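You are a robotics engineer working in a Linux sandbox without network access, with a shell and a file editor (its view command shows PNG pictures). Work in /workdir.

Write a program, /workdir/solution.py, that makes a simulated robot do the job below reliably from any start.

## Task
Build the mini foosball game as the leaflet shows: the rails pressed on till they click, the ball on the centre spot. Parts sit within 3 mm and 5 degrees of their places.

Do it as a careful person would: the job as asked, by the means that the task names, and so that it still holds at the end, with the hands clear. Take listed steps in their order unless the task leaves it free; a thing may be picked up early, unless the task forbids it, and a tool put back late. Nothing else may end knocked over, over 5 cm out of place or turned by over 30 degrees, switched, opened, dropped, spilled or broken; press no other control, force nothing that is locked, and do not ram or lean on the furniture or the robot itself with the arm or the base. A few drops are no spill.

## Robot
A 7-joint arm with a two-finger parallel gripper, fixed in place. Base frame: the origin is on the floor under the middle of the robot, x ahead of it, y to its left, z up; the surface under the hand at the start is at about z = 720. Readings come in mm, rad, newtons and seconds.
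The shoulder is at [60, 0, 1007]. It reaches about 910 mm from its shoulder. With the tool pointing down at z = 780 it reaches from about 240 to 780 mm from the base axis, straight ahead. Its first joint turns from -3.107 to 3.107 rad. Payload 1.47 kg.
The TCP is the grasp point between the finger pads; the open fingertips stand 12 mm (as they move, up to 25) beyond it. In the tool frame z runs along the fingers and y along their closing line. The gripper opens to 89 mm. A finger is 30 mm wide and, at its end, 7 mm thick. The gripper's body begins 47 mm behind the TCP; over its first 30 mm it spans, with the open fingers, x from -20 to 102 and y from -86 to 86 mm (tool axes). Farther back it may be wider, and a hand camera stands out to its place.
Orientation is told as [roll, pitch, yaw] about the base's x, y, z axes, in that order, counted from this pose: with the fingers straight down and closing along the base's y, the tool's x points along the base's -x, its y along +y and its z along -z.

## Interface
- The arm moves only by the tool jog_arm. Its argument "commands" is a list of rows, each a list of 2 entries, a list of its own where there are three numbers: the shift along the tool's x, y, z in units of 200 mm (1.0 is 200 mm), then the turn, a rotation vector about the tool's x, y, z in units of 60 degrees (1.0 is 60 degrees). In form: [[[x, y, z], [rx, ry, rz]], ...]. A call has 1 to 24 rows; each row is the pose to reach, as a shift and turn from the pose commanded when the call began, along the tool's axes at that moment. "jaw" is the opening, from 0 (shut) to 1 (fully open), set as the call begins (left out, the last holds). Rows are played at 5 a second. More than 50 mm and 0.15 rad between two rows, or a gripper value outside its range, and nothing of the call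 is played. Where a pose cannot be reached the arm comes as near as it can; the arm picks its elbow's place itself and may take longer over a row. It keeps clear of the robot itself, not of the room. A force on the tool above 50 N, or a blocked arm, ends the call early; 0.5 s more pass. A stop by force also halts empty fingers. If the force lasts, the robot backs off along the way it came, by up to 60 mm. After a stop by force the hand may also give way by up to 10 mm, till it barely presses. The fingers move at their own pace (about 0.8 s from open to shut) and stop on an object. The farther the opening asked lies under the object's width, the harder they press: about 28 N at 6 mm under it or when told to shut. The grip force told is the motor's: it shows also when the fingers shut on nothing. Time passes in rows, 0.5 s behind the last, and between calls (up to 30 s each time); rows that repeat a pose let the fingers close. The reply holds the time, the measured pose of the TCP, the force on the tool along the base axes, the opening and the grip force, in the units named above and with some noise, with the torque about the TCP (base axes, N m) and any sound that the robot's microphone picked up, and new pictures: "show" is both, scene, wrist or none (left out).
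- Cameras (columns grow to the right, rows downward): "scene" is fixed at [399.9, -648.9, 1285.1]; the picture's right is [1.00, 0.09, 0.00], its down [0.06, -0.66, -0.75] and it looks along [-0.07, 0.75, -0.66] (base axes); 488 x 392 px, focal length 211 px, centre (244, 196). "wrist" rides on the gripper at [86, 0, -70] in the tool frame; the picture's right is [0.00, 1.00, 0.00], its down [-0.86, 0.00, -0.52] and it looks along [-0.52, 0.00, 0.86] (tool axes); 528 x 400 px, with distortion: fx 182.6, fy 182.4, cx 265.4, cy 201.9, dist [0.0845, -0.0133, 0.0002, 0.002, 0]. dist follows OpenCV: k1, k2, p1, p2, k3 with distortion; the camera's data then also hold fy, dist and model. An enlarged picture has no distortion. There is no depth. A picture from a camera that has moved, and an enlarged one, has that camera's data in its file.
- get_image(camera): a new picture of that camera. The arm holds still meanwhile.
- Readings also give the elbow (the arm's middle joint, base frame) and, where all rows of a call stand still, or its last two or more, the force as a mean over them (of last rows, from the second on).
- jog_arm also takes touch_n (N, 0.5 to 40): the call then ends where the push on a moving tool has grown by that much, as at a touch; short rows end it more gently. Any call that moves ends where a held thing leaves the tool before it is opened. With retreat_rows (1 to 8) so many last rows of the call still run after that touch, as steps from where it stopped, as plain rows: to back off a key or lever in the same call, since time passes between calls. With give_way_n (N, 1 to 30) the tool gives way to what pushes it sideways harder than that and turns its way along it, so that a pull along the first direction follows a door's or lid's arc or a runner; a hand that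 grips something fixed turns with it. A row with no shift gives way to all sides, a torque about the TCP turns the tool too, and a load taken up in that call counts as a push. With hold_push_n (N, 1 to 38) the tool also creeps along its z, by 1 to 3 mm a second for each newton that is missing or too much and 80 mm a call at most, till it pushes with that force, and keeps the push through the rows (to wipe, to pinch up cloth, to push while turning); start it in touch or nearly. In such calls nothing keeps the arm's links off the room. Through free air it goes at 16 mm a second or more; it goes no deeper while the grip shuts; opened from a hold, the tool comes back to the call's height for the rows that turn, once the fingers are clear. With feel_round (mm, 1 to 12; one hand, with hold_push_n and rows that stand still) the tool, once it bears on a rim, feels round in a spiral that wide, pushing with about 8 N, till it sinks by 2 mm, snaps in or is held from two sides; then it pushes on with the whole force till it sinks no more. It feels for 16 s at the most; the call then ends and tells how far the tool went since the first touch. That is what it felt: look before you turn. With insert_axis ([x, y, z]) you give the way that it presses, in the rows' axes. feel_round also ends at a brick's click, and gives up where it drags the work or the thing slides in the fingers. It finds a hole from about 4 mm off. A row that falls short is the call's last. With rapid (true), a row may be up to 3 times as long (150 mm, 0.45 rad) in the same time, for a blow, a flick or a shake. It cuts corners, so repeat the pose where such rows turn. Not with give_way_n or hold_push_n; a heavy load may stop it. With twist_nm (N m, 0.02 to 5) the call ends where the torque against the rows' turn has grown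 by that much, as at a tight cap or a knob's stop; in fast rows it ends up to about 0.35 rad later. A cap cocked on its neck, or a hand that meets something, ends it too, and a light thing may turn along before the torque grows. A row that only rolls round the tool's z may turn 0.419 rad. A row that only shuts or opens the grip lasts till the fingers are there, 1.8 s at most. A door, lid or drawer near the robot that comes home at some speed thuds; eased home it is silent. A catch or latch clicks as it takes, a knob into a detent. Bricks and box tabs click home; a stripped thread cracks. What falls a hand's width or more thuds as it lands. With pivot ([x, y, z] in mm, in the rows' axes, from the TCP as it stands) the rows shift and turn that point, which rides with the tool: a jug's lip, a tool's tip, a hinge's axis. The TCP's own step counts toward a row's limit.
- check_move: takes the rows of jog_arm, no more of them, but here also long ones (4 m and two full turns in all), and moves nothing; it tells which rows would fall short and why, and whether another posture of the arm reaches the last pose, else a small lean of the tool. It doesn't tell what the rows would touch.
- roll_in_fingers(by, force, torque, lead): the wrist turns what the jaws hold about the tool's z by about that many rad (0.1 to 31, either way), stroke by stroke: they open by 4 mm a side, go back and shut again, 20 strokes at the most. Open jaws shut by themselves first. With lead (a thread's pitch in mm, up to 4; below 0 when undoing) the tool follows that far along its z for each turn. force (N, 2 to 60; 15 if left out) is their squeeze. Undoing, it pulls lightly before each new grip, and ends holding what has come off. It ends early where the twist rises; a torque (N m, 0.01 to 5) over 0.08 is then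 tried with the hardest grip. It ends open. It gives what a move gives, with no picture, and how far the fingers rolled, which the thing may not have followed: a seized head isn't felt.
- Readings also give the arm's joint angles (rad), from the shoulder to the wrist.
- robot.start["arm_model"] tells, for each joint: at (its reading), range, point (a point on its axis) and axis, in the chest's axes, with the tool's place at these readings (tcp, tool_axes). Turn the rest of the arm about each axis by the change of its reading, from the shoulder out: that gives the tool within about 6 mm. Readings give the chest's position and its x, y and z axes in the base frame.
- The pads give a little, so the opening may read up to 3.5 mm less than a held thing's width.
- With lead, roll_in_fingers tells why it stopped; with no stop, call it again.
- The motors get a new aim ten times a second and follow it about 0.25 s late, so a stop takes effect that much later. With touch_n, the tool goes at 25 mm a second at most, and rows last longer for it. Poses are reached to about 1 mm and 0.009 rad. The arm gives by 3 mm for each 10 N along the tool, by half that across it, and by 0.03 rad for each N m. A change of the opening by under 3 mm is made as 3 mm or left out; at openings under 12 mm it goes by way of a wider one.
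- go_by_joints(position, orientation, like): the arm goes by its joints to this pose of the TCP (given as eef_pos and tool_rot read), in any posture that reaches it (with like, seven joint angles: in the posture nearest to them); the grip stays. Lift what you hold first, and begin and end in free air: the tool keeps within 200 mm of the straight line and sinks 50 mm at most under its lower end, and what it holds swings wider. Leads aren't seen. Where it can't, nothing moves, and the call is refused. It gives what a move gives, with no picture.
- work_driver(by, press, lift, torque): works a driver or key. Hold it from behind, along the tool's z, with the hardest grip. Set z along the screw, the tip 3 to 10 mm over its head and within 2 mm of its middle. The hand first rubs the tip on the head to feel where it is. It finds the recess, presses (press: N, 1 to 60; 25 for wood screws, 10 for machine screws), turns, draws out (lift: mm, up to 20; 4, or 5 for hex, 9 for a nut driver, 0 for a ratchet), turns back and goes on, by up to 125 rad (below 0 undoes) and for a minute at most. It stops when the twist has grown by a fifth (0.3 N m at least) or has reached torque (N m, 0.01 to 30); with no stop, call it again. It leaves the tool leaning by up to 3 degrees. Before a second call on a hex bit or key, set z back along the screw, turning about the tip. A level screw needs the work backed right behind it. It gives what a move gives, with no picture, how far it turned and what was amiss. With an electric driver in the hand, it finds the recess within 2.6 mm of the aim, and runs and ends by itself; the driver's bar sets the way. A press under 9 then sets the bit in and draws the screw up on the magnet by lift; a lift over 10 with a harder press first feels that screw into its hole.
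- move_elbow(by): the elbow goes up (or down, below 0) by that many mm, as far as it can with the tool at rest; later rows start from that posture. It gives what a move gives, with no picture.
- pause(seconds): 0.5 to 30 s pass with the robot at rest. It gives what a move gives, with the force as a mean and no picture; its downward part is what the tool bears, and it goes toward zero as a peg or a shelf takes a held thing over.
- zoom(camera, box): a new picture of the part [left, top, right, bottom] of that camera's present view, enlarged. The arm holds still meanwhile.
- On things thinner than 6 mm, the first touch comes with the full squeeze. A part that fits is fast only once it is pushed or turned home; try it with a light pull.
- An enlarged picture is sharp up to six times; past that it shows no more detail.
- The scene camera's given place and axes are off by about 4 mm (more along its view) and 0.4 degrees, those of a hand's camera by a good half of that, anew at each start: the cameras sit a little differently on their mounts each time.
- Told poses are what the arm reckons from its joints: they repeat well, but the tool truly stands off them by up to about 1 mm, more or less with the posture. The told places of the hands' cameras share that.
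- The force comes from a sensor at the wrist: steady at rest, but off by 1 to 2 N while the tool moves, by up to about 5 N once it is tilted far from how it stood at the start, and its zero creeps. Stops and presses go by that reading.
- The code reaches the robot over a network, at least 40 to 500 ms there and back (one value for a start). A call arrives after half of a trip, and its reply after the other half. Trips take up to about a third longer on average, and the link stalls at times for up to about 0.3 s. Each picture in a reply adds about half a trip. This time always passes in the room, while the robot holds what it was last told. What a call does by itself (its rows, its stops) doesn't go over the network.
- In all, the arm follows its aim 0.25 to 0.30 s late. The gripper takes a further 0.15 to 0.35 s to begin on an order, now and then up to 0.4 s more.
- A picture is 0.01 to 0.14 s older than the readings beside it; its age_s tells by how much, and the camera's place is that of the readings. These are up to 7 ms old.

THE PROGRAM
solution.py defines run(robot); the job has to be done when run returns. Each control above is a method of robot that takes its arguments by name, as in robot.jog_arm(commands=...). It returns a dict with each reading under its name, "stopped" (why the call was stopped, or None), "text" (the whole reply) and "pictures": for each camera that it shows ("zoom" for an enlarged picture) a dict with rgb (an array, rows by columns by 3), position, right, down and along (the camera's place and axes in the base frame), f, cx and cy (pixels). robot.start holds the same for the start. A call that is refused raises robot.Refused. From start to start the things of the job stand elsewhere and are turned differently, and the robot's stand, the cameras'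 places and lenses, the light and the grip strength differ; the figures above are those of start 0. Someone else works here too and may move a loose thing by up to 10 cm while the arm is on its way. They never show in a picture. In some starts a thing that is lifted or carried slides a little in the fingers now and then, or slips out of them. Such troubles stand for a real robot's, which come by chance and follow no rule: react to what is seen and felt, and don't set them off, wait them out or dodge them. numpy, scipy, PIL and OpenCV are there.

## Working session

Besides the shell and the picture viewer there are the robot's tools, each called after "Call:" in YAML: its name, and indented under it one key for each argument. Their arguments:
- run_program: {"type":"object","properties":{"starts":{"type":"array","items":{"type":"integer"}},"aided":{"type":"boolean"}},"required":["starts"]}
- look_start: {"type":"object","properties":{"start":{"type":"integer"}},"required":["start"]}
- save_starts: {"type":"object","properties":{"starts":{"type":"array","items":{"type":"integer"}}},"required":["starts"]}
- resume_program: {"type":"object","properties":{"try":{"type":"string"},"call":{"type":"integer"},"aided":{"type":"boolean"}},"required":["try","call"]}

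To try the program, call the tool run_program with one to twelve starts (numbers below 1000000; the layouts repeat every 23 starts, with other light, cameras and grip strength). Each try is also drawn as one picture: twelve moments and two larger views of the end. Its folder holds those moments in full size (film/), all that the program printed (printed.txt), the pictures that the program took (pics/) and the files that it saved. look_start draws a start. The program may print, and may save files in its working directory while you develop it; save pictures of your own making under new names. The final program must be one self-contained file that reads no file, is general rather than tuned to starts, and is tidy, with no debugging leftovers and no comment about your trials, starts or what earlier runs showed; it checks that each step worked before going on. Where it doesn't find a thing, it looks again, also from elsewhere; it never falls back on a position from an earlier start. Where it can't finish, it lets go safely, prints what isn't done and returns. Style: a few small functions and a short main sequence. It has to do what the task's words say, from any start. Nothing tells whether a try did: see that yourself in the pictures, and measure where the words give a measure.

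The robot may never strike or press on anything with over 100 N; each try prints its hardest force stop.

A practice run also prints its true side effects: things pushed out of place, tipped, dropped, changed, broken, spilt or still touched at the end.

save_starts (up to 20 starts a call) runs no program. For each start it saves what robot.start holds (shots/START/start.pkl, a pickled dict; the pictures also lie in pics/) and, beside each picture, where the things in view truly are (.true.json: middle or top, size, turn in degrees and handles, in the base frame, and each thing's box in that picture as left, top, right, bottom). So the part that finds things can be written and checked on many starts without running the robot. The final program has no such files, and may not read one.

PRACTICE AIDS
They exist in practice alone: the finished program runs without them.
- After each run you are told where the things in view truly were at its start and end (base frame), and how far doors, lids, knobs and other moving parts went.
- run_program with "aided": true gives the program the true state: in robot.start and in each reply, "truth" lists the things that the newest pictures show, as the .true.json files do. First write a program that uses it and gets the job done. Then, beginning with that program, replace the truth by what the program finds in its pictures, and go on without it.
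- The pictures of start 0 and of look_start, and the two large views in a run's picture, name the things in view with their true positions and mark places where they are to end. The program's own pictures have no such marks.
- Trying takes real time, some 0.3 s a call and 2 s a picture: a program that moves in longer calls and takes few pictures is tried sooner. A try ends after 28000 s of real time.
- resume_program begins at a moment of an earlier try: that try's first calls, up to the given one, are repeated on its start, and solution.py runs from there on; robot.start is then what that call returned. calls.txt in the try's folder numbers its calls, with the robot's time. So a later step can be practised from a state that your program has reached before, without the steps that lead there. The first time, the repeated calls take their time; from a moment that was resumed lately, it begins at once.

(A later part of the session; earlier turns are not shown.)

```bash
cd /workdir && cat src/40_see.py src/45_fit.py src/50_find.py
```

```text
# ---------------------------------------------------------------- pictures

HUES = {"red": (3, 12, 0.45), "yellow": (50, 14, 0.55), "green": (125, 30, 0.28), "blue": (222, 25, 0.35)}


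def ramp(values, middle, width):
    return np.clip(0.5 + (values - middle) / width, 0, 1)


def coloured(rgb, colour, table):
    """How much each pixel has the colour. Wood and black are told by how they differ from the table and its shadows."""
    hue, saturation, value = cv2.split(cv2.cvtColor(rgb, cv2.COLOR_RGB2HSV))
    red, green, blue = cv2.split(np.log((rgb + 8) / (table + 8)))
    if colour == "wood":
        share = ramp(green - blue - 0.6 * (red - green) + 0.4 * np.maximum(green - 0.15, 0), 0.13, 0.1)
        share *= ramp(red - green, -0.16, 0.06) * ramp(2 * green - blue - red, -0.03, 0.08) * ramp(value, 45, 30)
        glaring = ramp(rgb[..., 1], 229, 12) * ramp(rgb[..., 1] - rgb[..., 2], 18, 10) * ramp(red - green, -0.14, 0.06)
        return np.maximum(share, glaring)
    if colour == "black":
        bright, bluish = np.maximum(np.maximum(red, green), blue), blue - (red + green) / 2
        grey = ramp(-value * saturation, -0.3 * value - 16, 14)
        least = np.float32(np.interp(bright, (-1.7, -1.1, -0.3, 0.1), (-0.4, -0.01, 0.065, 0.17)))
        return ramp(bluish, least, 0.08) * ramp(-bright, 0.05, 0.2) * grey
    middle, width, least = HUES[colour]
    near = ramp(-abs((hue - middle + 180) % 360 - 180), -width, 6)
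    return near * ramp(saturation, least, 0.15) * ramp(value, 45, 30)


def broad(mask, radius):
    """The parts of a mask into which a disc of that radius fits."""
    core = cv2.distanceTransform(np.uint8(mask), cv2.DIST_L2, 3) > radius
    return cv2.distanceTransform(np.uint8(~core), cv2.DIST_L2, 3) < radius


def camera_pose(picture):
    axes = np.c_[picture["right"], picture["down"], picture["along"]]
    return frame(picture["position"], Rotation.from_matrix(axes).as_rotvec())


class View:
    """A picture without distortion, its camera's pose, the hand that stands in the way, and the table's colour."""

    def __init__(self, picture, pose, hand, opening, table):
        self.rgb = cv2.GaussianBlur(picture["rgb"].astype(np.float32), (0, 0), 0.7)
        self.focal, self.centre = picture["f"], np.array([picture["cx"], picture["cy"]]) - 0.5
        self.pose, self.hand, self.opening, self.table = pose, hand, opening, table

    def colour(self, name, others):
        """For each pixel: how much it has this colour, and how much that tells.

        The fingers, a dark floor and the known parts may hide what is sought, or have the same colour themselves.
        """
        share = coloured(self.rgb, name, self.table)
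        like, unlike = np.ones((2, *share.shape), np.float32)
        if name == "black":
            like[broad(share > 0.3, 30 * self.focal / (self.pose[2, 3] - TABLE - 50))] = 0
        solids = [(None, solid, self.hand) for solid in hand_boxes(self.opening)[3:]]
        solids += [(*solid, pose) for shape, pose in others if shape is not BOARD for solid in shape.solids]
        for colour, solid, pose in solids:
            corners = put(pose, lattice(*solid.T))
            if self.local(corners)[:, 2].min() > 10:
                hull = cv2.convexHull(self.pixels(corners).astype(np.int32))
                cv2.fillConvexPoly(like if colour in (name, None) else unlike, hull, 0)
        like, unlike = (cv2.erode(mask, np.ones((5, 5)), borderValue=0) for mask in (like, unlike))
        weight = like * np.maximum(unlike, share)
        return np.dstack([share * weight, weight])

    def local(self, points):
        return put(inv(self.pose), points)

    def pixels(self, points):
        local = self.local(points)
        return self.centre + self.focal * local[..., :2] / np.maximum(local[..., 2:], 1e-3)

    def sees(self, points, others=()):
        at, eye = self.pixels(points), self.pose[:3, 3]
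        seen = ((at > 3) & (at < np.array(self.rgb.shape[1::-1]) - 4)).all(1)
        for boxes, pose in [(hand_boxes(self.opening)[2:], self.hand), *((kind.boxes, pose) for kind, pose in others)]:
            seen[seen] = ~hidden(put(inv(pose), eye), put(inv(pose), points[seen]), boxes, 1.0)
        return seen

    def sample(self, image, points):
        at = self.pixels(points).astype(np.float32)
        return cv2.remap(image, at, None, cv2.INTER_LINEAR, borderMode=cv2.BORDER_REPLICATE)


def table_colour(views, bench):
    points = lattice(spaced(-400, 400, 8), spaced(-230, 100, 8), [0])
    points = put(bench, points[(abs(points[:, 0]) > 200) | (points[:, 1] < -130)])
    colours = np.vstack([view.sample(view.rgb, points[None])[0, view.sees(points)] for view in views])
    pale = colours[colours.min(1) > 0.55 * colours.max(1)]
    return np.median(pale[pale.max(1) > np.percentile(pale.max(1), 30)], 0)


class Camera:
    """The hand camera; self.mount is its pose in the tool frame."""

    def __init__(self, arm):
        self.arm, self.lens = arm, arm.robot.start["pictures"]["wrist"]
        self.size = np.array(self.lens["rgb"].shape[1::-1], float)
        self.mount, self.table = inv(arm.pose) @ camera_pose(self.lens), np.full(3, 170, np.float32)

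    def zoom(self, low, high):
        half = self.size * np.clip(((high - low) / self.size).max() / 2, 0.085, 0.5)
        middle = np.clip((low + high) / 2, half, self.size - half)
        region = [int(value) for value in (*(middle - half), *(middle + half))]
        picture = self.arm.robot.zoom(camera="wrist", box=region)["pictures"]["zoom"]
        return View(picture, self.arm.pose @ self.mount, self.arm.pose, self.arm.opening, self.table)

    def look(self):
        """A picture of all that lies ahead of the fingers."""
        return self.zoom(self.size * (0.125, 0), self.size * (0.875, 0.75))

    def study(self, shape, pose, rows=120):
        """Enlarged pictures of a part, strip by strip."""
        local = put(inv(self.arm.pose @ self.mount) @ pose, shape.edges[:, :3])
        rays = local[:, :2] / np.maximum(local[:, 2:], 1)
        squared = np.minimum((rays ** 2).sum(1, keepdims=True), 2)
        bend = 1 + self.lens["dist"][0] * squared + self.lens["dist"][1] * squared ** 2
        at = np.clip((self.lens["cx"], self.lens["cy"]) + self.lens["f"] * rays * bend, 0, self.size * (1, 0.82))
        (left, top), (right, bottom) = at.min(0) - 18, at.max(0) + 18
        cuts = np.linspace(max(top, 0), bottom, int((bottom - max(top, 0)) / max(rows, 0.75 * (right - left))) + 2)
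        return [self.zoom(np.array([left, a - 5]), np.array([right, b + 5])) for a, b in zip(cuts, cuts[1:])]

    def scene(self):
        picture = self.arm.robot.get_image(camera="scene")["pictures"]["scene"]
        return View(picture, camera_pose(picture), self.arm.pose, self.arm.opening, self.table)

    def stance(self, target, spin, away, lean=0.0, slope=0.3):
        """A tool pose that has the target in the free view, seen at that slope; it leans where the target is far."""
        offset = (self.mount[0, 3] - slope * away, 0, self.mount[2, 3] + away)
        bearing = heading(target - self.arm.shoulder)
        poses = [turned(bearing, target) @ frame(turn=(0, -lean - more, 0)) @ turned(spin + PI) @ DOWN
                 @ frame(np.negative(offset)) for more in (0, 0.15, -0.15, 0.3, -0.3, 0.45, 0.6, 0.75)]
        eases = [min(self.arm.spare_reach(pose), 15) + 200 * min(self.arm.wrist(pose)[0], 0.35) for pose in poses]
        return self.arm.aloft(poses[np.argmax(eases)])


# ---------------------------------------------------------------- measuring by edges

def edges_near(view, shape, pose, reach, others):
    """The outline's points in view, the way across them, and the picture's edges along that way."""
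    eye = view.pose[:3, 3]
    rows = shape.outline(put(inv(pose), eye))
    points, along = put(pose, rows[:, :3]), rows[:, 3:] @ pose[:3, :3].T
    across = np.cross(along, unit(points - eye))
    keep = (norm(across, axis=1) > 0.3) & view.sees(points, others)
    if keep.sum() < 8:
        return None
    points, along, across = points[keep], along[keep], unit(across[keep])
    pixel = np.median(view.local(points)[:, 2]) / view.focal
    count = int(reach / (0.7 * pixel)) + 6
    offsets = np.arange(-count, count + 1) * 0.7 * pixel
    lines = points[:, None] + offsets[:, None] * across[:, None]
    profile = sum(view.sample(view.rgb, lines + k * pixel * along[:, None]) for k in (-1.5, 0, 1.5)) / 3
    slope = norm(np.sqrt(profile[:, 2:] + 20) - np.sqrt(profile[:, :-2] + 20), axis=2)
    before, here, after = slope[:, :-2], slope[:, 1:-1], slope[:, 2:]
    peaks = np.where((here > before) & (here >= after), here, 0)
    where = offsets[2:-2] + 0.35 * pixel * (before - after) / np.minimum(before - 2 * here + after, -1e-6)
    best = np.argsort(-peaks, axis=1)[:, :8]
    strength = np.take_along_axis(peaks, best, 1) ** 2
    return (points, across, np.take_along_axis(where, best, 1), strength / (strength + 0.4),
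            np.full(len(points), pixel))


class Matching:
    """Outline points and the edges near them. A step of the pose moves the points by lever @ step."""

    def __init__(self, lever, where, weights, pixel):
        self.lever, self.where, self.weights, self.pixel = lever, where, weights, pixel

    def match(self, steps, slack):
        """After each step: the edge that suits each point best, and how well."""
        blur = np.maximum(slack * norm(self.lever, axis=1), 0.7 * self.pixel + 0.1)[:, None]
        match = self.weights * np.exp(-0.5 * ((self.where - (steps @ self.lever.T)[..., None]) / blur) ** 2)
        return self.where[np.arange(len(blur)), match.argmax(-1)], match.max(-1)

    def best(self, steps, slack, count=1):
        score = self.match(steps, slack)[1].mean(1) - 0.003 * (steps ** 2).sum(1)
        return steps[np.argsort(-score)[:count]]

    def refine(self, steps, slacks, moved=0):
        for slack in slacks:
            edge, match = self.match(steps, slack)
            trust = self.lever.T * (match / (self.pixel + 0.2) ** 2)[:, None] * min(1, 100 / len(self.pixel))
            pull = trust @ edge[..., None] - np.reshape(moved, (-1, 1))
            steps = np.linalg.solve(trust @ self.lever + np.eye(6), pull)[..., 0]
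        return steps

    def search(self):
        """The step, within the whole spread, that lays most of the outline on edges."""
        some = slice(None, None, len(self.lever) // 250 + 1)
        rough = Matching(self.lever[some], self.where[some], self.weights[some], self.pixel[some])
        steps = rough.best(np.random.default_rng(0).uniform(-1, 1, (1500, 6)), 0.08, 40)
        steps = rough.refine(np.vstack([steps, np.zeros((1, 6))]), (0.1, 0.06, 0.06, 0.03, 0.03, 0, 0))
        step = self.best(steps, 0)
        for axis in np.eye(6)[self.lever.any(0)]:
            step = self.best(np.vstack([step, step + (np.linspace(-1, 1, 61)[:, None] - step) * axis]), 0.02)
        return step


def fit(shape, pose, views, spread, axes=None, others=()):
    """Moves the pose onto the edges in the views; returns it and the share of its outline that is seen.

    spread: how far off the pose may be, along and about the given axes (by default its own).
    """
    axes, spread = (pose if axes is None else axes), np.array(spread, float)
    start, moved = pose, np.zeros(6)
    reach = spread[:3].max() + spread[3:].max() * shape.size
    for share in (1, 0.2, 0.05):
        found = [edges_near(view, shape, pose, reach * share + 0.5, others) for view in views]
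        if not any(found):
            return start, 0.0
        points, across, *edges = map(np.concatenate, zip(*filter(None, found)))
        across = across @ axes[:3, :3]
        matching = Matching(np.c_[across, np.cross(put(inv(axes), points), across)] * spread, *edges)
        step = matching.refine(matching.search() if share == 1 else np.zeros((1, 6)), (0.02, 0, 0, 0), moved)
        moved = moved + step[0]
        pose = axes @ frame(*(moved * spread).reshape(2, 3)) @ inv(axes) @ start
    return pose, matching.match(step, 0)[1].mean()


# ---------------------------------------------------------------- finding by colour

def filled(views, colour, points, others, doubt=0.1):
    """How well the views agree that the colour is at these points (an array of rows by columns)."""
    shown, seen = np.moveaxis(sum(view.sample(view.colour(colour, others), points) for view in views), -1, 0)
    return (shown / (seen + doubt)) ** 2


def contrast(shape, pose, views, others):
    """Near 1 where the part's colours fill its place and stop at its bounds."""
    return np.mean([filled(views, colour, put(pose, rows[None, :, :3]), others) @ rows[:, 3]
                    for colour, rows in shape.probes.items()])


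def measure(shape, pose, views, shift, others=(), fallen=False):
    """Fits a part that may be off by the shift; returns how sure that is, and its pose.

    Unless it has fallen, it stays as upright as it is, and only a rod may rise, tilt or roll.
    """
    play = shape.play(shift) * (1 if fallen or shape in RODS else np.array([1, 1, 0, 0, 0, 1]))
    fits = [fit(shape, pose @ turn, views, play, pose @ shape.middle, others)
            for turn in shape.alike if fallen or turn[2, 2] > 0.99]
    pose, support = max(fits, key=lambda result: result[1])
    return support * contrast(shape, pose, views, others), pose


def apart(shape, one, other):
    """How far the part's corners lie from each other in two poses."""
    return min(norm(put(one @ twin, shape.corners) - put(other, shape.corners), axis=1).max()
               for twin in shape.twins)


def seated(shape, pose, spot):
    misses = (twist(spot, pose @ twin) for twin in shape.twins)
    return any(norm(miss[:2]) < 2.2 and abs(miss[2]) < 2.8 and (shape is BALL or norm(miss[3:]) < 0.08)
               for miss in misses)


def overlaps(shape, pose, others):
    """How many of the others, given as (shape, pose), take up the part's place."""
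    points = put(pose, shape.filling)
    return sum(np.mean(distance(put(inv(place), points), kind.boxes) < 1.5) > 0.15 for kind, place in others)


def off_bench(points):
    """Which points, given in the bench's axes, lie over the floor or in the leaflet's stand."""
    x, y, z = points.T
    return (y < -340) | (y > LEAFLET_FOOT + LEAFLET_SLOPE * z) & (abs(x) < LEAFLET_HALF)


class Search:
    """Looks for one kind of part over a rectangle of the table, in a space in which the views mark its colours."""

    def __init__(self, shape, views, axes, low, high, others=(), cell=3.0):
        self.shape, self.views, self.others, self.cell = shape, views, others, cell
        self.axes, self.low = turned(heading(axes[:3, 0]), (*axes[:2, 3], TABLE)), np.array((*low, 0))
        sides = [np.arange(*ends, cell) for ends in zip(self.low, (*high, 130))]
        cells = put(self.axes, lattice(*sides)).astype(np.float32).reshape(len(sides[0]), -1, 3)
        self.spaces = {colour: np.pad(filled(views, colour, cells, others, 0.6).reshape(*map(len, sides)), 1)
                       for colour in shape.probes}
        self.random = np.random.default_rng(0)

    def scores(self, turns, places):
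        total = 0
        for colour, rows in self.shape.probes.items():
            cells = np.rint((turns @ rows[:, :3].T + (places - self.low)[..., None]) / self.cell).astype(int) + 1
            space = self.spaces[colour]
            total += space.ravel()[np.ravel_multi_index(cells.transpose(1, 0, 2), space.shape, "clip")] @ rows[:, 3]
        sunk = np.maximum(-6 - self.lowest(turns) - places[:, 2], 0)
        return total / len(self.spaces) - 0.03 * sunk - (self.shape is not BOARD) * off_bench(places)

    def lowest(self, turns):
        return (turns[:, 2] @ self.shape.corners.T).min(1)

    def rests(self, count, fallen):
        """Turns and heights: as such parts are laid out, or on any side, aslant and on top of other things."""
        random = self.random
        if not fallen:
            rests = np.array(self.shape.rests)[random.integers(len(self.shape.rests), size=count)]
            return rests[:, :3, :3], rests[:, 2, 3] - TABLE
        sides = Rotation.from_rotvec(random.choice([hold.turn for hold in (*self.shape.holds[:1], *self.shape.spares)],
                                                   count))
        tilts = Rotation.from_rotvec(random.normal(0, 0.6, (count, 3)) * random.random((count, 1)) ** 2)
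        turns = (tilts * sides.inv()).as_matrix()
        return turns, 90 * random.random(count) ** 2 - self.lowest(turns)

    def seeds(self, count, fallen):
        """Poses in which some point of the part lies on a narrow patch of its colour."""
        colour, random = min(self.spaces, key=lambda name: self.spaces[name].sum()), self.random
        space, inside = self.spaces[colour][1:, 1:, 1:], self.shape.probes[colour][::2, :3]
        side = int(self.shape.size / self.cell) | 1
        patches = np.maximum(space - cv2.blur(space, (side, side)), 0) ** 3 + 1e-9
        turns, heights = self.rests(count, fallen)
        turns = Rotation.from_rotvec(random.uniform(-PI, PI, (count, 1)) * UP).as_matrix() @ turns
        arms = (turns @ inside[random.integers(len(inside), size=count), :, None])[..., 0]
        layers = np.rint((heights + arms[:, 2]) / self.cell).clip(0, space.shape[2] - 1)
        cells = np.zeros((count, 2))
        for layer in np.unique(layers):
            shares, chosen = np.cumsum(patches[..., int(layer)], dtype=float), layers == layer
            drawn = np.searchsorted(shares, random.uniform(0, shares[-1], chosen.sum()))
            cells[chosen] = np.transpose(np.unravel_index(drawn, space.shape[:2]))
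        return turns, self.low + np.c_[self.cell * cells - arms[:, :2], heights]

    def guesses(self, fallen=False):
        """Poses that suit the colours, the best first."""
        turns, places = self.seeds(60000 * (1 + 2 * fallen), fallen)
        scores, free = self.scores(turns, places), np.array([1, 1, fallen, fallen, fallen, 1])
        for count, step in [(4000, 12)] * (8 + 16 * fallen) + [(1500, 6)] * (10 + 20 * fallen) + [(500, 2)] * 14:
            order = np.argsort(-scores)
            marks = np.c_[places, turns[:, :, 0] * self.shape.corners[-1, 0] / 3, 8 * turns[:, :, 2]]
            kinds = np.rint(marks[order] / 8) @ self.random.random(9)
            best = np.resize(order[np.sort(np.unique(kinds, return_index=True)[1])][:count], count)
            turns, places, scores = turns[best], places[best], scores[best]
            moves = self.random.normal(0, step, (count, 6)) * self.random.random((count, 6)) * free
            tried = Rotation.from_rotvec(moves[:, 3:] / self.shape.size).as_matrix() @ turns, places + moves[:, :3]
            better = self.scores(*tried) > scores
            turns[better], places[better] = tried[0][better], tried[1][better]
            scores[better] = self.scores(turns[better], places[better])
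        return [self.axes @ frame(places[k], Rotation.from_matrix(turns[k]).as_rotvec()) for k in np.argsort(-scores)]

    def rated(self, count, fallen=False):
        """That many unlike guesses, fitted to the edges, as (rating, pose) with the best first."""
        shape, tried = self.shape, []
        for pose in self.guesses(fallen):
            if len(tried) < count and all(apart(shape, pose, other) > 25 for _, other in tried) \
                    and overlaps(shape, pose, tried) < 2 + fallen and not overlaps(shape, pose, self.others):
                tried.append((shape, pose))
        rated = [measure(shape, pose, self.views, 2.5 * self.cell, self.others, fallen) for _, pose in tried]
        return sorted(rated, key=lambda entry: -entry[0])

    def candidates(self, supports):
        """The few likeliest poses of a part that lies in any way on the table, the board or the supporting points."""
        shape, found, tree = self.shape, [], KDTree(supports)
        for rating, pose in sorted(self.rated(3) + self.rated(8, fallen=True), key=lambda entry: -entry[0]):
            points = put(pose, shape.points)
            borne = points[:, 2].min() < TABLE + 34 or tree.query(points)[0].min() < 15
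            if borne and rating > shape.least / 4 and all(apart(shape, pose, other) > 15 for other in found):
                found.append(pose)
        return found[:3]

    def find(self, count=1):
        """The poses of up to that many such parts: as they are laid out, or else fallen."""
        found = []
        for fallen in (False, True) if self.shape.spares else (False,):
            for rating, pose in self.rated(2 + 2 * count, fallen) if len(found) < count else ():
                if rating > self.shape.least and not overlaps(self.shape, pose, found):
                    found.append((self.shape, pose))
        return [pose for _, pose in found[:count]]
```

```bash
cd /workdir && cat src/60_world.py
```

```text
# ---------------------------------------------------------------- where things are

SEARCH_ORDER = (*WALLS, *RODS, *RAILS, POST, BALL)


class World:
    """The board, the parts that are built in (placed on the board) and the loose ones (placed in the room)."""

    def __init__(self, robot):
        self.arm = Arm(robot)
        self.camera = Camera(self.arm)
        self.board, self.built, self.loose, self.holders, self.surveys = None, [], [], [], 0

    def things(self, without=()):
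        loose = [(shape, pose) for shape, pose in self.loose if not any(pose is other for other in without)]
        return [(BOARD, self.board), *((shape, self.board @ spot) for shape, spot in self.built), *loose]

    def obstacles(self, without=()):
        """Points on the known parts and their holders, on the board's rim and on the leaflet's stand behind it."""
        behind = lattice(spaced(-LEAFLET_HALF, LEAFLET_HALF, 12), [LEAFLET_FOOT], spaced(0, 270, 12))
        behind[:, 1] += LEAFLET_SLOPE * behind[:, 2]
        parts = [put(pose, shape.points) for shape, pose in self.things(without)[1:]]
        return np.vstack([put(self.bench(), behind), put(self.board, RIM), *self.holders, *parts])

    def forget(self, shape, pose):
        self.loose = [(kind, other) for kind, other in self.loose if kind is not shape or apart(shape, pose, other) > 1]

    def bench(self):
        """Axes under the board's middle, with y away from the robot."""
        away = self.board[:3, 1] @ (self.board[:3, 3] - self.arm.shoulder)
        return self.board @ turned(PI * (away < 0), (0, 0, -24))

    def steps(self):
        """The leaflet's steps; of two like parts, the one on the robot's side comes first."""
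        facing = inv(self.board) @ raised(self.bench(), 24)
        return [(shape, facing @ spot if len(shape.twins) > 1 else spot) for shape, spot in STEPS]

    def view_of(self, target, spin, away, lean=0.0):
        with suppress(Trouble):
            self.arm.travel(self.camera.stance(np.array(target), spin, away, lean))
        return self.camera.look()

    def find_board(self):
        """Looks where the scene camera suggests, and then all along the robot's front."""
        scene = Search(BOARD, [self.camera.scene()], frame(self.arm.shoulder), (-750, -750), (750, 750), cell=8.0)
        bearing = self.arm.polar(self.arm.pose)[0]
        front = [turned(bearing + turn, self.arm.shoulder) @ frame((520, 0, 0)) for turn in (0, 0.7, -0.7)]
        for spot in (scene.guesses()[0], *front):
            view = self.view_of((*spot[:2, 3], TABLE), 0, 380)
            for self.board in Search(BOARD, [view], spot, (-350, -350), (350, 350), cell=5.0).find():
                self.arm.turning_radius = self.arm.polar(self.board)[1] - 70
                return
        raise Trouble("the board was not found")

    def calibrate(self):
        """Finds how the camera truly sits on the hand, from the board seen in several directions."""
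        marks, seen = BOARD.edges[::10, :3], []
        for spin, away, lean in ((0, 200, 0.3), (1.2, 230, 0), (2.5, 230, 0.15), (0, 260, -0.2), (-1.5, 230, 0)):
            view = self.view_of(self.board[:3, 3], spin, away, lean)
            pose = fit(BOARD, self.board, [view], (16, 16, 0, 0, 0, 0.05))[0]
            pose, support = fit(BOARD, pose, [view], (2, 2, 8, 0.015, 0.015, 0.01))
            if support > 0.45:
                shown = marks[view.sees(put(pose, marks))]
                seen.append((view, shown, view.pixels(put(pose, shown))))

        def misses(values):
            error, board = frame(values[:3], values[3:6]), self.board @ turned(values[9], values[6:9])
            pixels = [view.pixels(put(view.pose @ inv(view.pose @ error) @ board, shown)) - at
                      for view, shown, at in seen]
            return np.r_[0.3 * np.vstack(pixels).ravel(), values[:3] / 3, values[3:6] / 0.007, values[8] / 0.5]

        if len(seen) < 3:
            raise Trouble("the board was not seen well enough")
        values = least_squares(misses, np.zeros(10), x_scale="jac", loss="soft_l1").x
        self.camera.mount = self.camera.mount @ frame(values[:3], values[3:6])
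        self.board = self.board @ turned(values[9], values[6:9])
        self.camera.table = table_colour([view for view, _, _ in seen], self.bench())

    def track_board(self, view, held=(), shift=4):
        """Measures the board anew in a close view."""
        others = [*self.things()[1:], *held]
        pose, support = fit(BOARD, self.board, [view], (shift, shift, 1.5, 0, 0, shift / 200), others=others)
        if support < 0.4:
            raise Trouble("the board is not where it was")
        self.board = pose

    def check_board(self):
        try:
            self.track_board(self.view_of(self.board[:3, 3], 0, 250), shift=16)
        except Trouble:
            self.find_board()

    def survey(self):
        """Looks over the whole bench from both sides, each time from other places, and lists the loose parts."""
        bench, views, side = self.bench(), [], (-1) ** self.surveys
        for spin, y, order in ((0, -50, 1), (2.6 * side, -130, -1)):
            views += [self.view_of(put(bench, (x - 40 * (side < 0), y, 0)), spin, 360)
                      for x in np.linspace(-500, 460, 7)[::order]]
        self.loose, self.surveys = [], self.surveys + 1
        space = views, bench, (-760, -400), (760, 300)
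        for shape in SEARCH_ORDER:
            missing = sum(kind is shape for kind, _ in STEPS) - sum(kind is shape for kind, _ in self.built)
            if missing:
                self.loose += [(shape, pose) for pose in Search(shape, *space, self.things(), 4.0).find(missing)]
        self.holders = self.holders or [put(level(pose), RACK if shape in RODS else STAND) for shape, pose in self.loose
                                        if shape is SIDE_WALL or shape in RODS and abs(pose[2, 3] - TABLE - 49) < 3]
        return space

    def known(self, shape):
        return [pose for kind, pose in self.loose if kind is shape]

    def locate(self, shape):
        """Finds a part of which none is known to stand: where one was seen lying, or else on the whole bench."""
        for attempt in range(3):
            space = attempt and self.survey()
            guesses = self.known(shape)
            for pose in guesses[:1]:
                self.forget(shape, pose)
            if space and not guesses:
                guesses = Search(shape, *space, self.things(), 4.0).candidates(self.obstacles())
            if self.identify(shape, guesses):
                return self.known(shape)[-1:]
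        raise Trouble("it was not found")

    def review(self, shape, pose, views):
        """Notes where a loose part is now, which may have been pushed or knocked over."""
        self.forget(shape, pose)
        rating, seen = measure(shape, pose, views, 8, self.things(), not upright(pose))
        found = [seen]
        if rating < 1.3 * shape.least:
            found = Search(shape, views, pose, (-200, -200), (200, 200), self.things()).find() or [pose]
        self.loose.append((shape, found[0]))

    def search_near(self, shape, spot):
        """Looks round about for a part that has been moved or has fallen; returns its pose in a list, if found."""
        bench = self.bench()
        x, y = np.clip(put(inv(bench), spot)[:2], (-600, -220), (600, 30))
        views = [self.view_of(put(bench, (x + shift, y, 0)), spin, 320)
                 for spin, shift in ((0, -120), (0, 120), (1.3, 0), (2.6, 120), (2.6, -120))]
        for kind, pose in self.loose:
            if norm((put(pose, kind.filling) - spot)[:, :2], axis=1).min() < 160:
                self.review(kind, pose, views)
        search = Search(shape, views, bench, (x - 320, -380), (x + 320, 240), self.things())
        return self.identify(shape, search.candidates(self.obstacles()))

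    def identify(self, shape, guesses):
        """Looks closely at guesses from three sides; the one that proves truest is noted and returned in a list."""
        best, found = shape.least / 2, None
        for pose in guesses:
            views = []
            for spin in (-2.1, 0, 2.1):
                with suppress(Trouble):
                    self.arm.travel(self.camera.stance(put(pose, shape.corners).mean(0), spin, 200, slope=0.6), jaw=1)
                views += self.camera.study(shape, pose, 400)
            for shift in (8, 2):
                rating, pose = measure(shape, pose, views, shift, self.things(), fallen=True)
            if rating > best:
                best, found = rating, frame(pose[:3, 3]) if shape is BALL else pose
            if rating > shape.least:
                break
        if found is None:
            return []
        self.loose.append((shape, raised(found, max(0, TABLE - put(found, shape.points)[:, 2].min()))))
        return self.known(shape)[-1:]

    def inspect(self, shape, spot):
        """Measures a part against the board, from above and from beside; returns its pose, if it is about there."""
        arm, views = self.arm, []
        for side in (0, 70):
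            arm.line(max((arm.pose @ frame((0, way, 0)) for way in (-side, side)), key=arm.spare_reach))
            views.append(self.camera.look())
            self.track_board(views[-1], [(shape, self.board @ spot)])
            views[-1].pose, views[-1].hand = inv(self.board) @ views[-1].pose, inv(self.board) @ views[-1].hand
        fits = [fit(shape, spot, views, (shift, shift, shift, 5 * turn, turn, turn), others=self.built)
                for shift, turn in ((2, 0.01), (8, 0.05))]
        pose, support = max(fits[0], (fits[1][0], fits[1][1] - 0.03), key=lambda result: result[1])
        if support < 0.3:
            raise Trouble("it is not seen in its place")
        return self.board @ pose

    def strays(self):
        """The steps of those rods that have been pulled out of their notches again; they no longer count as built."""
        views = [self.view_of(self.board[:3, 3], spin, 220) for spin in (1.5, 0)]
        self.track_board(views[-1])
        rods = [(shape, spot) for shape, spot in self.built if shape in RODS]
        self.built = [(shape, spot) for shape, spot in self.built if shape not in RODS]
        fits = [measure(shape, self.board @ spot, views, 3, self.things()) for shape, spot in rods]
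        sound = [rating > shape.least and seated(shape, pose, self.board @ spot)
                 for (shape, spot), (rating, pose) in zip(rods, fits)]
        self.built += [step for step, good in zip(rods, sound) if good]
        return [step for step, good in zip(rods, sound) if not good]
```

```bash
cd /workdir && cat src/70_hand.py src/90_run.py
```

```text
# ---------------------------------------------------------------- choosing a grip

Grip = namedtuple("Grip", "tool width opening dislike")
Plan = namedtuple("Plan", "cost pose grip goal")
CRAMPED, AWKWARD, IMPOSSIBLE = 40, 150, 750


def grips(holds, leans=0.18 * np.arange(-4, 5)):
    """The ways to take a part by these holds, with the tool's pose in the part's axes."""
    for (rank, hold), lean, slack in product(enumerate(holds), leans, (12, 6)):
        pad = frame(hold.tip, hold.turn) @ frame((10 * np.cos(lean) + 15.5 * abs(np.sin(lean))) * UP, (0, lean, 0))
        for flip in hold.flips:
            tool = pad @ turned(flip) @ DOWN @ frame((0, 0, 10 - fingertip(hold.width)))
            yield Grip(tool, hold.width, hold.width + slack, 0.7 * rank + 10 * lean ** 2 + 12 - slack)


def meeting(pose, grip):
    """The tool pose and opening for a grip. The faces of a wall that lies flat are met aslant, from a little above."""
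    slant = -0.3 * pose[2, 1] * (grip.width == 6 and abs(pose[2, 1]) > 0.9)
    return pose @ frame(18 * UP, (slant, 0, 0)) @ frame(-18 * UP) @ grip.tool, grip.opening + 95 * abs(slant)


def strain(world, tool, opening, points):
    """How awkward a tool pose is: near the arm's limits, or with the hand near the table, the board or the points."""
    arm, boxes, local = world.arm, hand_boxes(opening), put(inv(tool), points)
    corners = put(inv(world.board) @ tool, vertices(boxes)).reshape(-1, 3)
    above = np.minimum(corners[:, 2] + 24, distance(corners, BOARD.boxes))
    near = local[(local[:, 2] < 35) & (abs(local[:, :2]).max(1) < 115)]
    room = distance(near, boxes).min(initial=above[:24].min() - 10)
    spare = min(arm.spare_reach(tool), arm.spare_reach(raised(tool, 100)) + 10)
    bend, spin = np.abs(arm.wrist(tool))
    lean = np.arccos(np.clip(-tool[2, 2], -1, 1))
    shortfalls = np.array([(35 - spare) / 12, -spare, 5 - room, -4 * room, -4 * above.min(), (0.42 - bend) * 60,
                           (spin - 2.4) * 5, (spin - 2.85) * 60, (lean - 0.8) * 6, (lean - 1.35) * 200])
    return np.sum(np.maximum(shortfalls, 0) ** 2)


def plan(hand, shape, sources, goals, holds, extras=None):
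    """Chooses a part, a grip and a goal, which may cost extra, so that the hand has room and reach at both ends."""
    world, best = hand.world, Plan(np.inf, None, None, None)
    before, after = world.obstacles(), world.obstacles(sources)
    ends = [(goal @ twin, extra) for goal, extra in zip(goals, extras or [0] * len(goals)) for twin in shape.twins]
    for grip in sorted(grips(holds), key=lambda grip: grip.dislike):
        placings = []
        for pose in (source @ twin for source in sources for twin in shape.twins if grip.dislike < best.cost):
            cost = hand.effort(pose, grip, before)
            if cost < min(best.cost, IMPOSSIBLE):
                placings = placings or [(extra + strain(world, goal @ grip.tool, grip.width + 12, after), goal)
                                        for goal, extra in ends]
                for more, goal in placings:
                    turn = abs(world.arm.polar(pose @ grip.tool)[3] - world.arm.polar(goal @ grip.tool)[3])
                    best = min(best, Plan(cost + more + 0.3 * turn, pose, grip, goal), key=lambda entry: entry.cost)
    return best


def at_rest(shape, pose):
    """How a part that is let go in this pose comes to rest: a rod swings upright, a rail drops on a face."""
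    roll = np.arctan2(pose[2, 1], pose[2, 2])
    back = -roll if shape in RODS else -wrapped(4 * roll) / 4 if shape in RAILS else 0
    return pose @ shape.middle @ frame(turn=(back, 0, 0)) @ inv(shape.middle)


def detour(hand, shape, sources, goal):
    """A plan that takes a part to a free place, if possible one from which it can be built in at once."""
    world = hand.world
    stages = [stage for stage in (world.bench() @ stage for stage in shape.stages)
              if all(distance(put(inv(pose) @ stage, shape.points), kind.boxes).min() > -0.5
                     for kind, pose in world.things(sources)[1:])]
    onward = [min(plan(hand, shape, [at_rest(shape, stage)], [goal], shape.holds).cost, 100) for stage in stages]
    return plan(hand, shape, sources, stages, [*shape.holds, *shape.spares], onward)


def clearing(hand, shape, pose):
    """The shift over the table that gives the fingers most room round a part, pushing nothing and nearing no edge."""
    world, around = hand.world, hand.world.obstacles([pose])
    near = put(inv(pose), around)
    near = near[(distance(near, shape.boxes) > 2) & (distance(near, shape.boxes) < 95)]
    straight = [grip for grip in grips([*shape.holds, *shape.spares], [0]) if (pose @ grip.tool)[2, 2] < -0.6]

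    def cost(shift):
        gaps = [distance(near - share * shift @ pose[:3, :3], shape.boxes) for share in np.linspace(0, 1, 12)]
        effort = min(hand.effort(frame(0.7 * shift) @ pose, grip, around)
                     + hand.effort(frame(shift) @ pose, grip, around) for grip in straight) if straight else 0
        x, y, _ = put(inv(world.bench()) @ frame(shift) @ pose, shape.corners).T
        brink = max(0, -235 - y.min(), abs(x).max() - 520)
        return effort + 150 * np.sum(np.min(gaps, 0) < 1) ** 0.5 + 0.1 * norm(shift) + 10 * brink

    axes = (pose[:3, 0] * (1, 1, 0), world.board[:3, 0])
    return min((turned(heading(axis) + k * PI / 4)[:3, 0] * length
                for axis, k, length in product(axes, range(8), (0, 25, 50, 90))), key=cost)


# ---------------------------------------------------------------- taking and placing

class Hand:
    """Handles one part at a time. self.held is its pose in the tool frame, self.home where it was taken."""

    def __init__(self, world):
        self.world, self.arm, self.camera = world, world.arm, world.camera
        self.shape, self.held, self.home, self.width, self.missed = None, None, None, 0, []

    def effort(self, pose, grip, points):
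        """How awkward it is to take a part so, the more so the oftener the like has failed."""
        tool, opening = meeting(pose, grip)
        misses = sum(gap(tool, other) < 25 and abs(tool[:3, 1] @ other[:3, 1]) > 0.9 and opening > tried - 1
                     for other, tried in self.missed)
        return grip.dislike + strain(self.world, tool, opening, points) + 25 * misses

    def holding(self):
        return self.held is not None and -4.5 < self.arm.opening - self.width < 3.5

    def check(self):
        if not self.holding():
            raise Trouble("it is not in the fingers")

    def approach(self, shape, pose, grip):
        """Brings the open fingers over a standing part, measuring it twice on the way; returns its pose."""
        for height, shift in ((CLEAR + 50, 7), (put(pose, shape.corners)[:, 2].max() + 45, 3)):
            tool = pose @ grip.tool
            hover = tool @ frame((height - tool[2, 3]) / tool[2, 2] * UP)
            if shift > 3:
                self.arm.travel(self.arm.aloft(hover), jaw=grip.opening / FULL_OPENING)
            else:
                self.arm.reach(hover)
            rating, seen = measure(shape, pose, self.camera.study(shape, pose, 400), shift, self.world.things())
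            if rating < (0.06 if shift > 3 else 0.03):
                raise Trouble("it is not where it was")
            pose = min((seen @ twin for twin in shape.twins), key=lambda other: norm(twist(pose, other)[3:]))
        return pose

    def grasp(self, shape, pose, grip, sure=False):
        """Takes a part; unless its pose is sure, having just been measured from all sides, it is looked at first."""
        self.world.forget(shape, pose)
        self.shape, self.width = shape, grip.width
        self.home = pose if sure else self.approach(shape, pose, grip)
        tool, opening = meeting(self.home, grip)
        self.missed.append((tool, opening))
        if sure:
            self.arm.travel(tool @ frame(-45 * UP), jaw=opening / FULL_OPENING)
        self.arm.reach(tool, 5, start=tool @ frame(twist(tool, self.arm.pose)[2] * UP))
        self.arm.jaws(max(0, grip.width - 9))
        self.held = inv(grip.tool)
        self.check()
        self.missed.pop()

    def carry(self, pose, lower=False):
        """Lifts the part and takes it to above the pose, or on down to it."""
        tool = pose @ inv(self.held)
        poses = self.arm.route(tool, put(self.held, self.shape.corners))
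        self.arm.follow(poses + path(poses[-1], tool, 18, 1) if lower else poses)

    def measure(self, turn=0.005):
        """Finds the part's pose in the fingers from close views; it may have slid down, or turned that much."""
        for _ in range(3):
            self.check()
            tool, before = self.arm.pose, self.held
            views = self.camera.study(self.shape, tool @ before)
            fits = [fit(self.shape, raised(tool @ before, -sunk), views, (slide, 0.5, slide, 0.001, turn, 0.001),
                        tool @ frame((0, 0, 15))) for sunk, slide in ((0, 2), (4, 5), (11, 5), (18, 5))]
            pose, support = max((fits[0][0], fits[0][1] + 0.02), *fits, key=lambda result: result[1])
            self.held = inv(tool) @ pose
            if support > 0.3 and apart(self.shape, before, self.held) < 5:
                return
            turn = turn if support > 0.3 else 0.1
        raise Trouble("it is not seen in the fingers")

    def over(self, pose, above, along=0, dip=0):
        """The tool pose that has the part above the pose, shifted along itself and with one end dipped."""
        return pose @ frame((along, 0, above), (0, dip / self.shape.corners[-1, 0], 0)) @ inv(self.held)

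    def enter(self, seat):
        """Leads the part into its guides; between two posts one end goes first. Tells whether it went freely."""
        stops = [(7, -1.3, 4.5), (-0.5, -1.3, 4.5), (-0.5, 1.3, 4.5), (-5, 1.3, 0), (-7, 0, 0)]
        stops = np.array(stops if self.shape.tight else [(2.5, 0, 0), (-8, 0, 0)]) + (self.shape.entry, 0, 0)
        path = [row for one, other in zip(stops, stops[1:]) for row in np.linspace(one, other, 6)[1:]]
        self.arm.settle(self.over(seat, *stops[0]), self.held)
        torque = np.array(self.arm.reply["wrist_torque"])
        touched = self.arm.follow([self.over(seat, *row) for row in path], touch_n=4)
        return not touched and abs((self.arm.reply["wrist_torque"] - torque) @ self.arm.pose[:3, 1]) < 0.2

    def insert(self, spot, turn):
        """Carries the part to its spot on the board, lowers it until it is borne, and lets go."""
        arm, world, entry = self.arm, self.world, self.shape.entry
        self.carry(raised(world.board @ spot, entry + 25), lower=not self.shape.tight)
        for attempt in range(5):
            self.measure(0.1 if attempt else turn)
            arm.line(self.over(world.board @ spot, entry + 8), 8, touch_n=5)
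            world.track_board(self.camera.look(), [(self.shape, arm.pose @ self.held)])
            self.measure()
            seat = world.board @ spot
            if self.enter(seat):
                arm.line(self.over(seat, -0.5), 4, touch_n=6)
            elif self.shape is POST and arm.pose[2, 3] < self.over(seat, entry + 1.5)[2, 3]:
                arm.follow([arm.pose] * 2, hold_push_n=8, feel_round=2, insert_axis=list(-arm.pose[2, :3]))
            self.check()
            if arm.pose[2, 3] - self.over(seat, 0)[2, 3] < 4:
                return self.let_go()
            arm.line(self.over(seat, entry + 20), 10)
        raise Trouble("it does not go in")

    def set_down(self, pose):
        """Carries the part to the pose, lowers it until it is borne, and lets go."""
        self.carry(pose)
        if not self.arm.line(raised(pose, 20) @ inv(self.held), 10, touch_n=5):
            self.arm.line(raised(pose, -8) @ inv(self.held), 2, touch_n=3)
        self.check()
        self.let_go()

    def let_go(self):
        self.held = None
        self.arm.jaws(max(self.width + 12, self.arm.opening))
        self.arm.line(self.arm.pose @ frame(-35 * UP), 6)
        self.arm.line(self.arm.aloft(self.arm.pose))

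    def give_up(self):
        """Frees the hand; a part that is still in it goes back to where it was taken. Tells where to look for it."""
        for again in (False, True):
            with suppress(Trouble):
                if self.holding():
                    if again:
                        self.arm.straighten()
                    self.set_down(self.home)
                    return self.home[:3, 3]
        spot = self.arm.pose[:3, 3]
        with suppress(Trouble):
            self.let_go()
        return spot

    def touch(self, place):
        """Sets the shut fingertips down on the place; returns the tool pose that belongs to it."""
        arm, points = self.arm, self.world.obstacles()
        tool = min((raised(place, fingertip(0)) @ turned(flip) @ DOWN for flip in (0, PI)),
                   key=lambda pose: strain(self.world, pose, 0, points) + norm(twist(arm.pose, pose)[3:]))
        arm.travel(raised(tool, 25), jaw=0)
        arm.line(raised(tool, -5), 3, touch_n=4)
        return tool

    def drag(self, shape, pose, shift):
        """Draws a lying part over the table with the fingertips on its top."""
        arm, points = self.arm, put(pose, shape.filling)
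        top = points[np.argmax(points[:, 2] - 0.3 * norm((points - points.mean(0))[:, :2], axis=1))]
        self.world.forget(shape, pose)
        self.touch(turned(heading(pose[:3, 0]), top + 3 * UP))
        arm.follow([arm.pose] * 2 + path(arm.pose, frame(shift) @ arm.pose, 5), hold_push_n=5)
        arm.line(raised(arm.pose, 30), 10)

    def press(self, spot, clicks):
        """Presses a rail down with shut fingers, harder and harder, until there is one more click."""
        arm = self.arm
        for along in (0, 50, -50):
            if arm.clicks > clicks:
                return
            tool = self.touch(self.world.board @ spot @ frame((along, 0, 16)))
            with suppress(Trouble):
                while arm.clicks == clicks and arm.reply["force"][2] < 44 and abs(arm.pose[2, 3] - tool[2, 3]) < 5:
                    arm.follow([frame(np.multiply(arm.reply["force"], (0.15, 0.15, 0)) - 2.5 * UP) @ arm.pose])
            arm.line(raised(tool, 60), 10)
        if arm.clicks == clicks:
            raise Trouble("it does not click")


# ---------------------------------------------------------------- the job

REACH = 695.0


def draw_board(world, hand):
    """Draws the board nearer by its first side wall, if the place of the other is out of reach."""
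    arm, out = world.arm, put(world.bench(), (0, 87, 0))[:2] - world.arm.shoulder[:2]
    if norm(out) < REACH + 10:
        return
    shift = frame((*(out * (REACH / norm(out) - 1)), 0))
    for shape, pose in world.loose:
        if distance(put(inv(shift @ world.board) @ pose, shape.filling), BOARD.boxes).min() < 12:
            _, pose, grip, goal = plan(hand, shape, [pose], [shift @ pose], [*shape.holds, *shape.spares])
            hand.grasp(shape, pose, grip, not upright(pose))
            hand.set_down(goal)
            world.loose.append((shape, goal))
    wall = world.board @ world.built[-1][1]
    _, pose, grip, _ = plan(hand, SIDE_WALL, [wall], [shift @ wall], SIDE_WALL.holds[:1])
    hand.shape, hand.width = SIDE_WALL, grip.width
    arm.travel(pose @ grip.tool @ frame(-60 * UP), jaw=grip.opening / FULL_OPENING)
    arm.reach(pose @ grip.tool, 5)
    arm.jaws(0)
    before = arm.pose
    arm.line(shift @ before, 4, touch_n=30)
    world.board = frame((*(arm.pose - before)[:2, 3], 0)) @ world.board
    hand.let_go()
    world.check_board()


def advance(world, hand, shape, spot, found):
    """Builds a part in, or else drags it clear or sets it down the better way up. Tells where it is then."""
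    sources = found or list(filter(upright, world.known(shape)))
    way = plan(hand, shape, sources, [world.board @ spot], shape.holds)
    other = detour(hand, shape, sources, world.board @ spot) if way.cost > AWKWARD else way
    best, pose = min(way, other, key=lambda entry: entry.cost), sources[0]
    if found and (not upright(pose) or shape in RAILS):
        if best.pose is None or hand.effort(best.pose, best.grip, world.obstacles()) > CRAMPED:
            shift = clearing(hand, shape, pose)
            if shift.any():
                hand.drag(shape, pose, shift)
                return frame(shift) @ pose
    if best.cost > IMPOSSIBLE:
        raise Trouble("the hand cannot get at it")
    hand.grasp(shape, best.pose, best.grip, bool(found))
    if best is way:
        hand.insert(inv(world.board) @ way.goal, 0.03 if found else 0.005)
        return world.inspect(shape, spot)
    hand.set_down(best.goal)
    return at_rest(shape, best.goal)


def build(world, hand, shape, spot):
    """Brings one part to its spot. Whenever a check fails, the part is found anew and taken again."""
    found, reason = [], "it does not sit right"
    for _ in range(16):
        if not found and not any(map(upright, world.known(shape))):
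            found = world.locate(shape)
        if found and seated(shape, found[0], world.board @ spot):
            world.forget(shape, found[0])
            return world.built.append((shape, spot))
        try:
            hand.shape = shape
            if shape is SIDE_WALL and world.built[-1][0] is SIDE_WALL:
                draw_board(world, hand)
            pose = advance(world, hand, shape, spot, found)
            if seated(shape, pose, world.board @ spot):
                return world.built.append((shape, spot))
            found = world.identify(shape, [pose]) or world.search_near(shape, pose[:3, 3])
        except Trouble as trouble:
            reason, last_seen = trouble, hand.give_up()
            world.check_board()
            found = world.search_near(hand.shape, last_seen)
            found = found if hand.shape is shape else []
    raise Trouble(reason)


def run(robot):
    world = World(robot)
    hand, done = Hand(world), 0
    try:
        world.arm.straighten()
        world.find_board()
        world.calibrate()
        world.survey()
        for shape, spot in world.steps():
            if shape in RAILS and world.built[-1][0] in RODS:
                for step in world.strays():
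                    build(world, hand, *step)
            clicks = world.arm.clicks
            build(world, hand, shape, spot)
            if shape in RAILS:
                hand.press(spot, clicks)
            done += 1
    except Trouble as trouble:
        print(f"Stopped: {trouble}. Not done: {', '.join(shape.name for shape, _ in STEPS[done:])}.")
        hand.give_up()
    with suppress(Trouble):
        world.arm.line(world.arm.aloft(raised(world.arm.pose, 70)))
```

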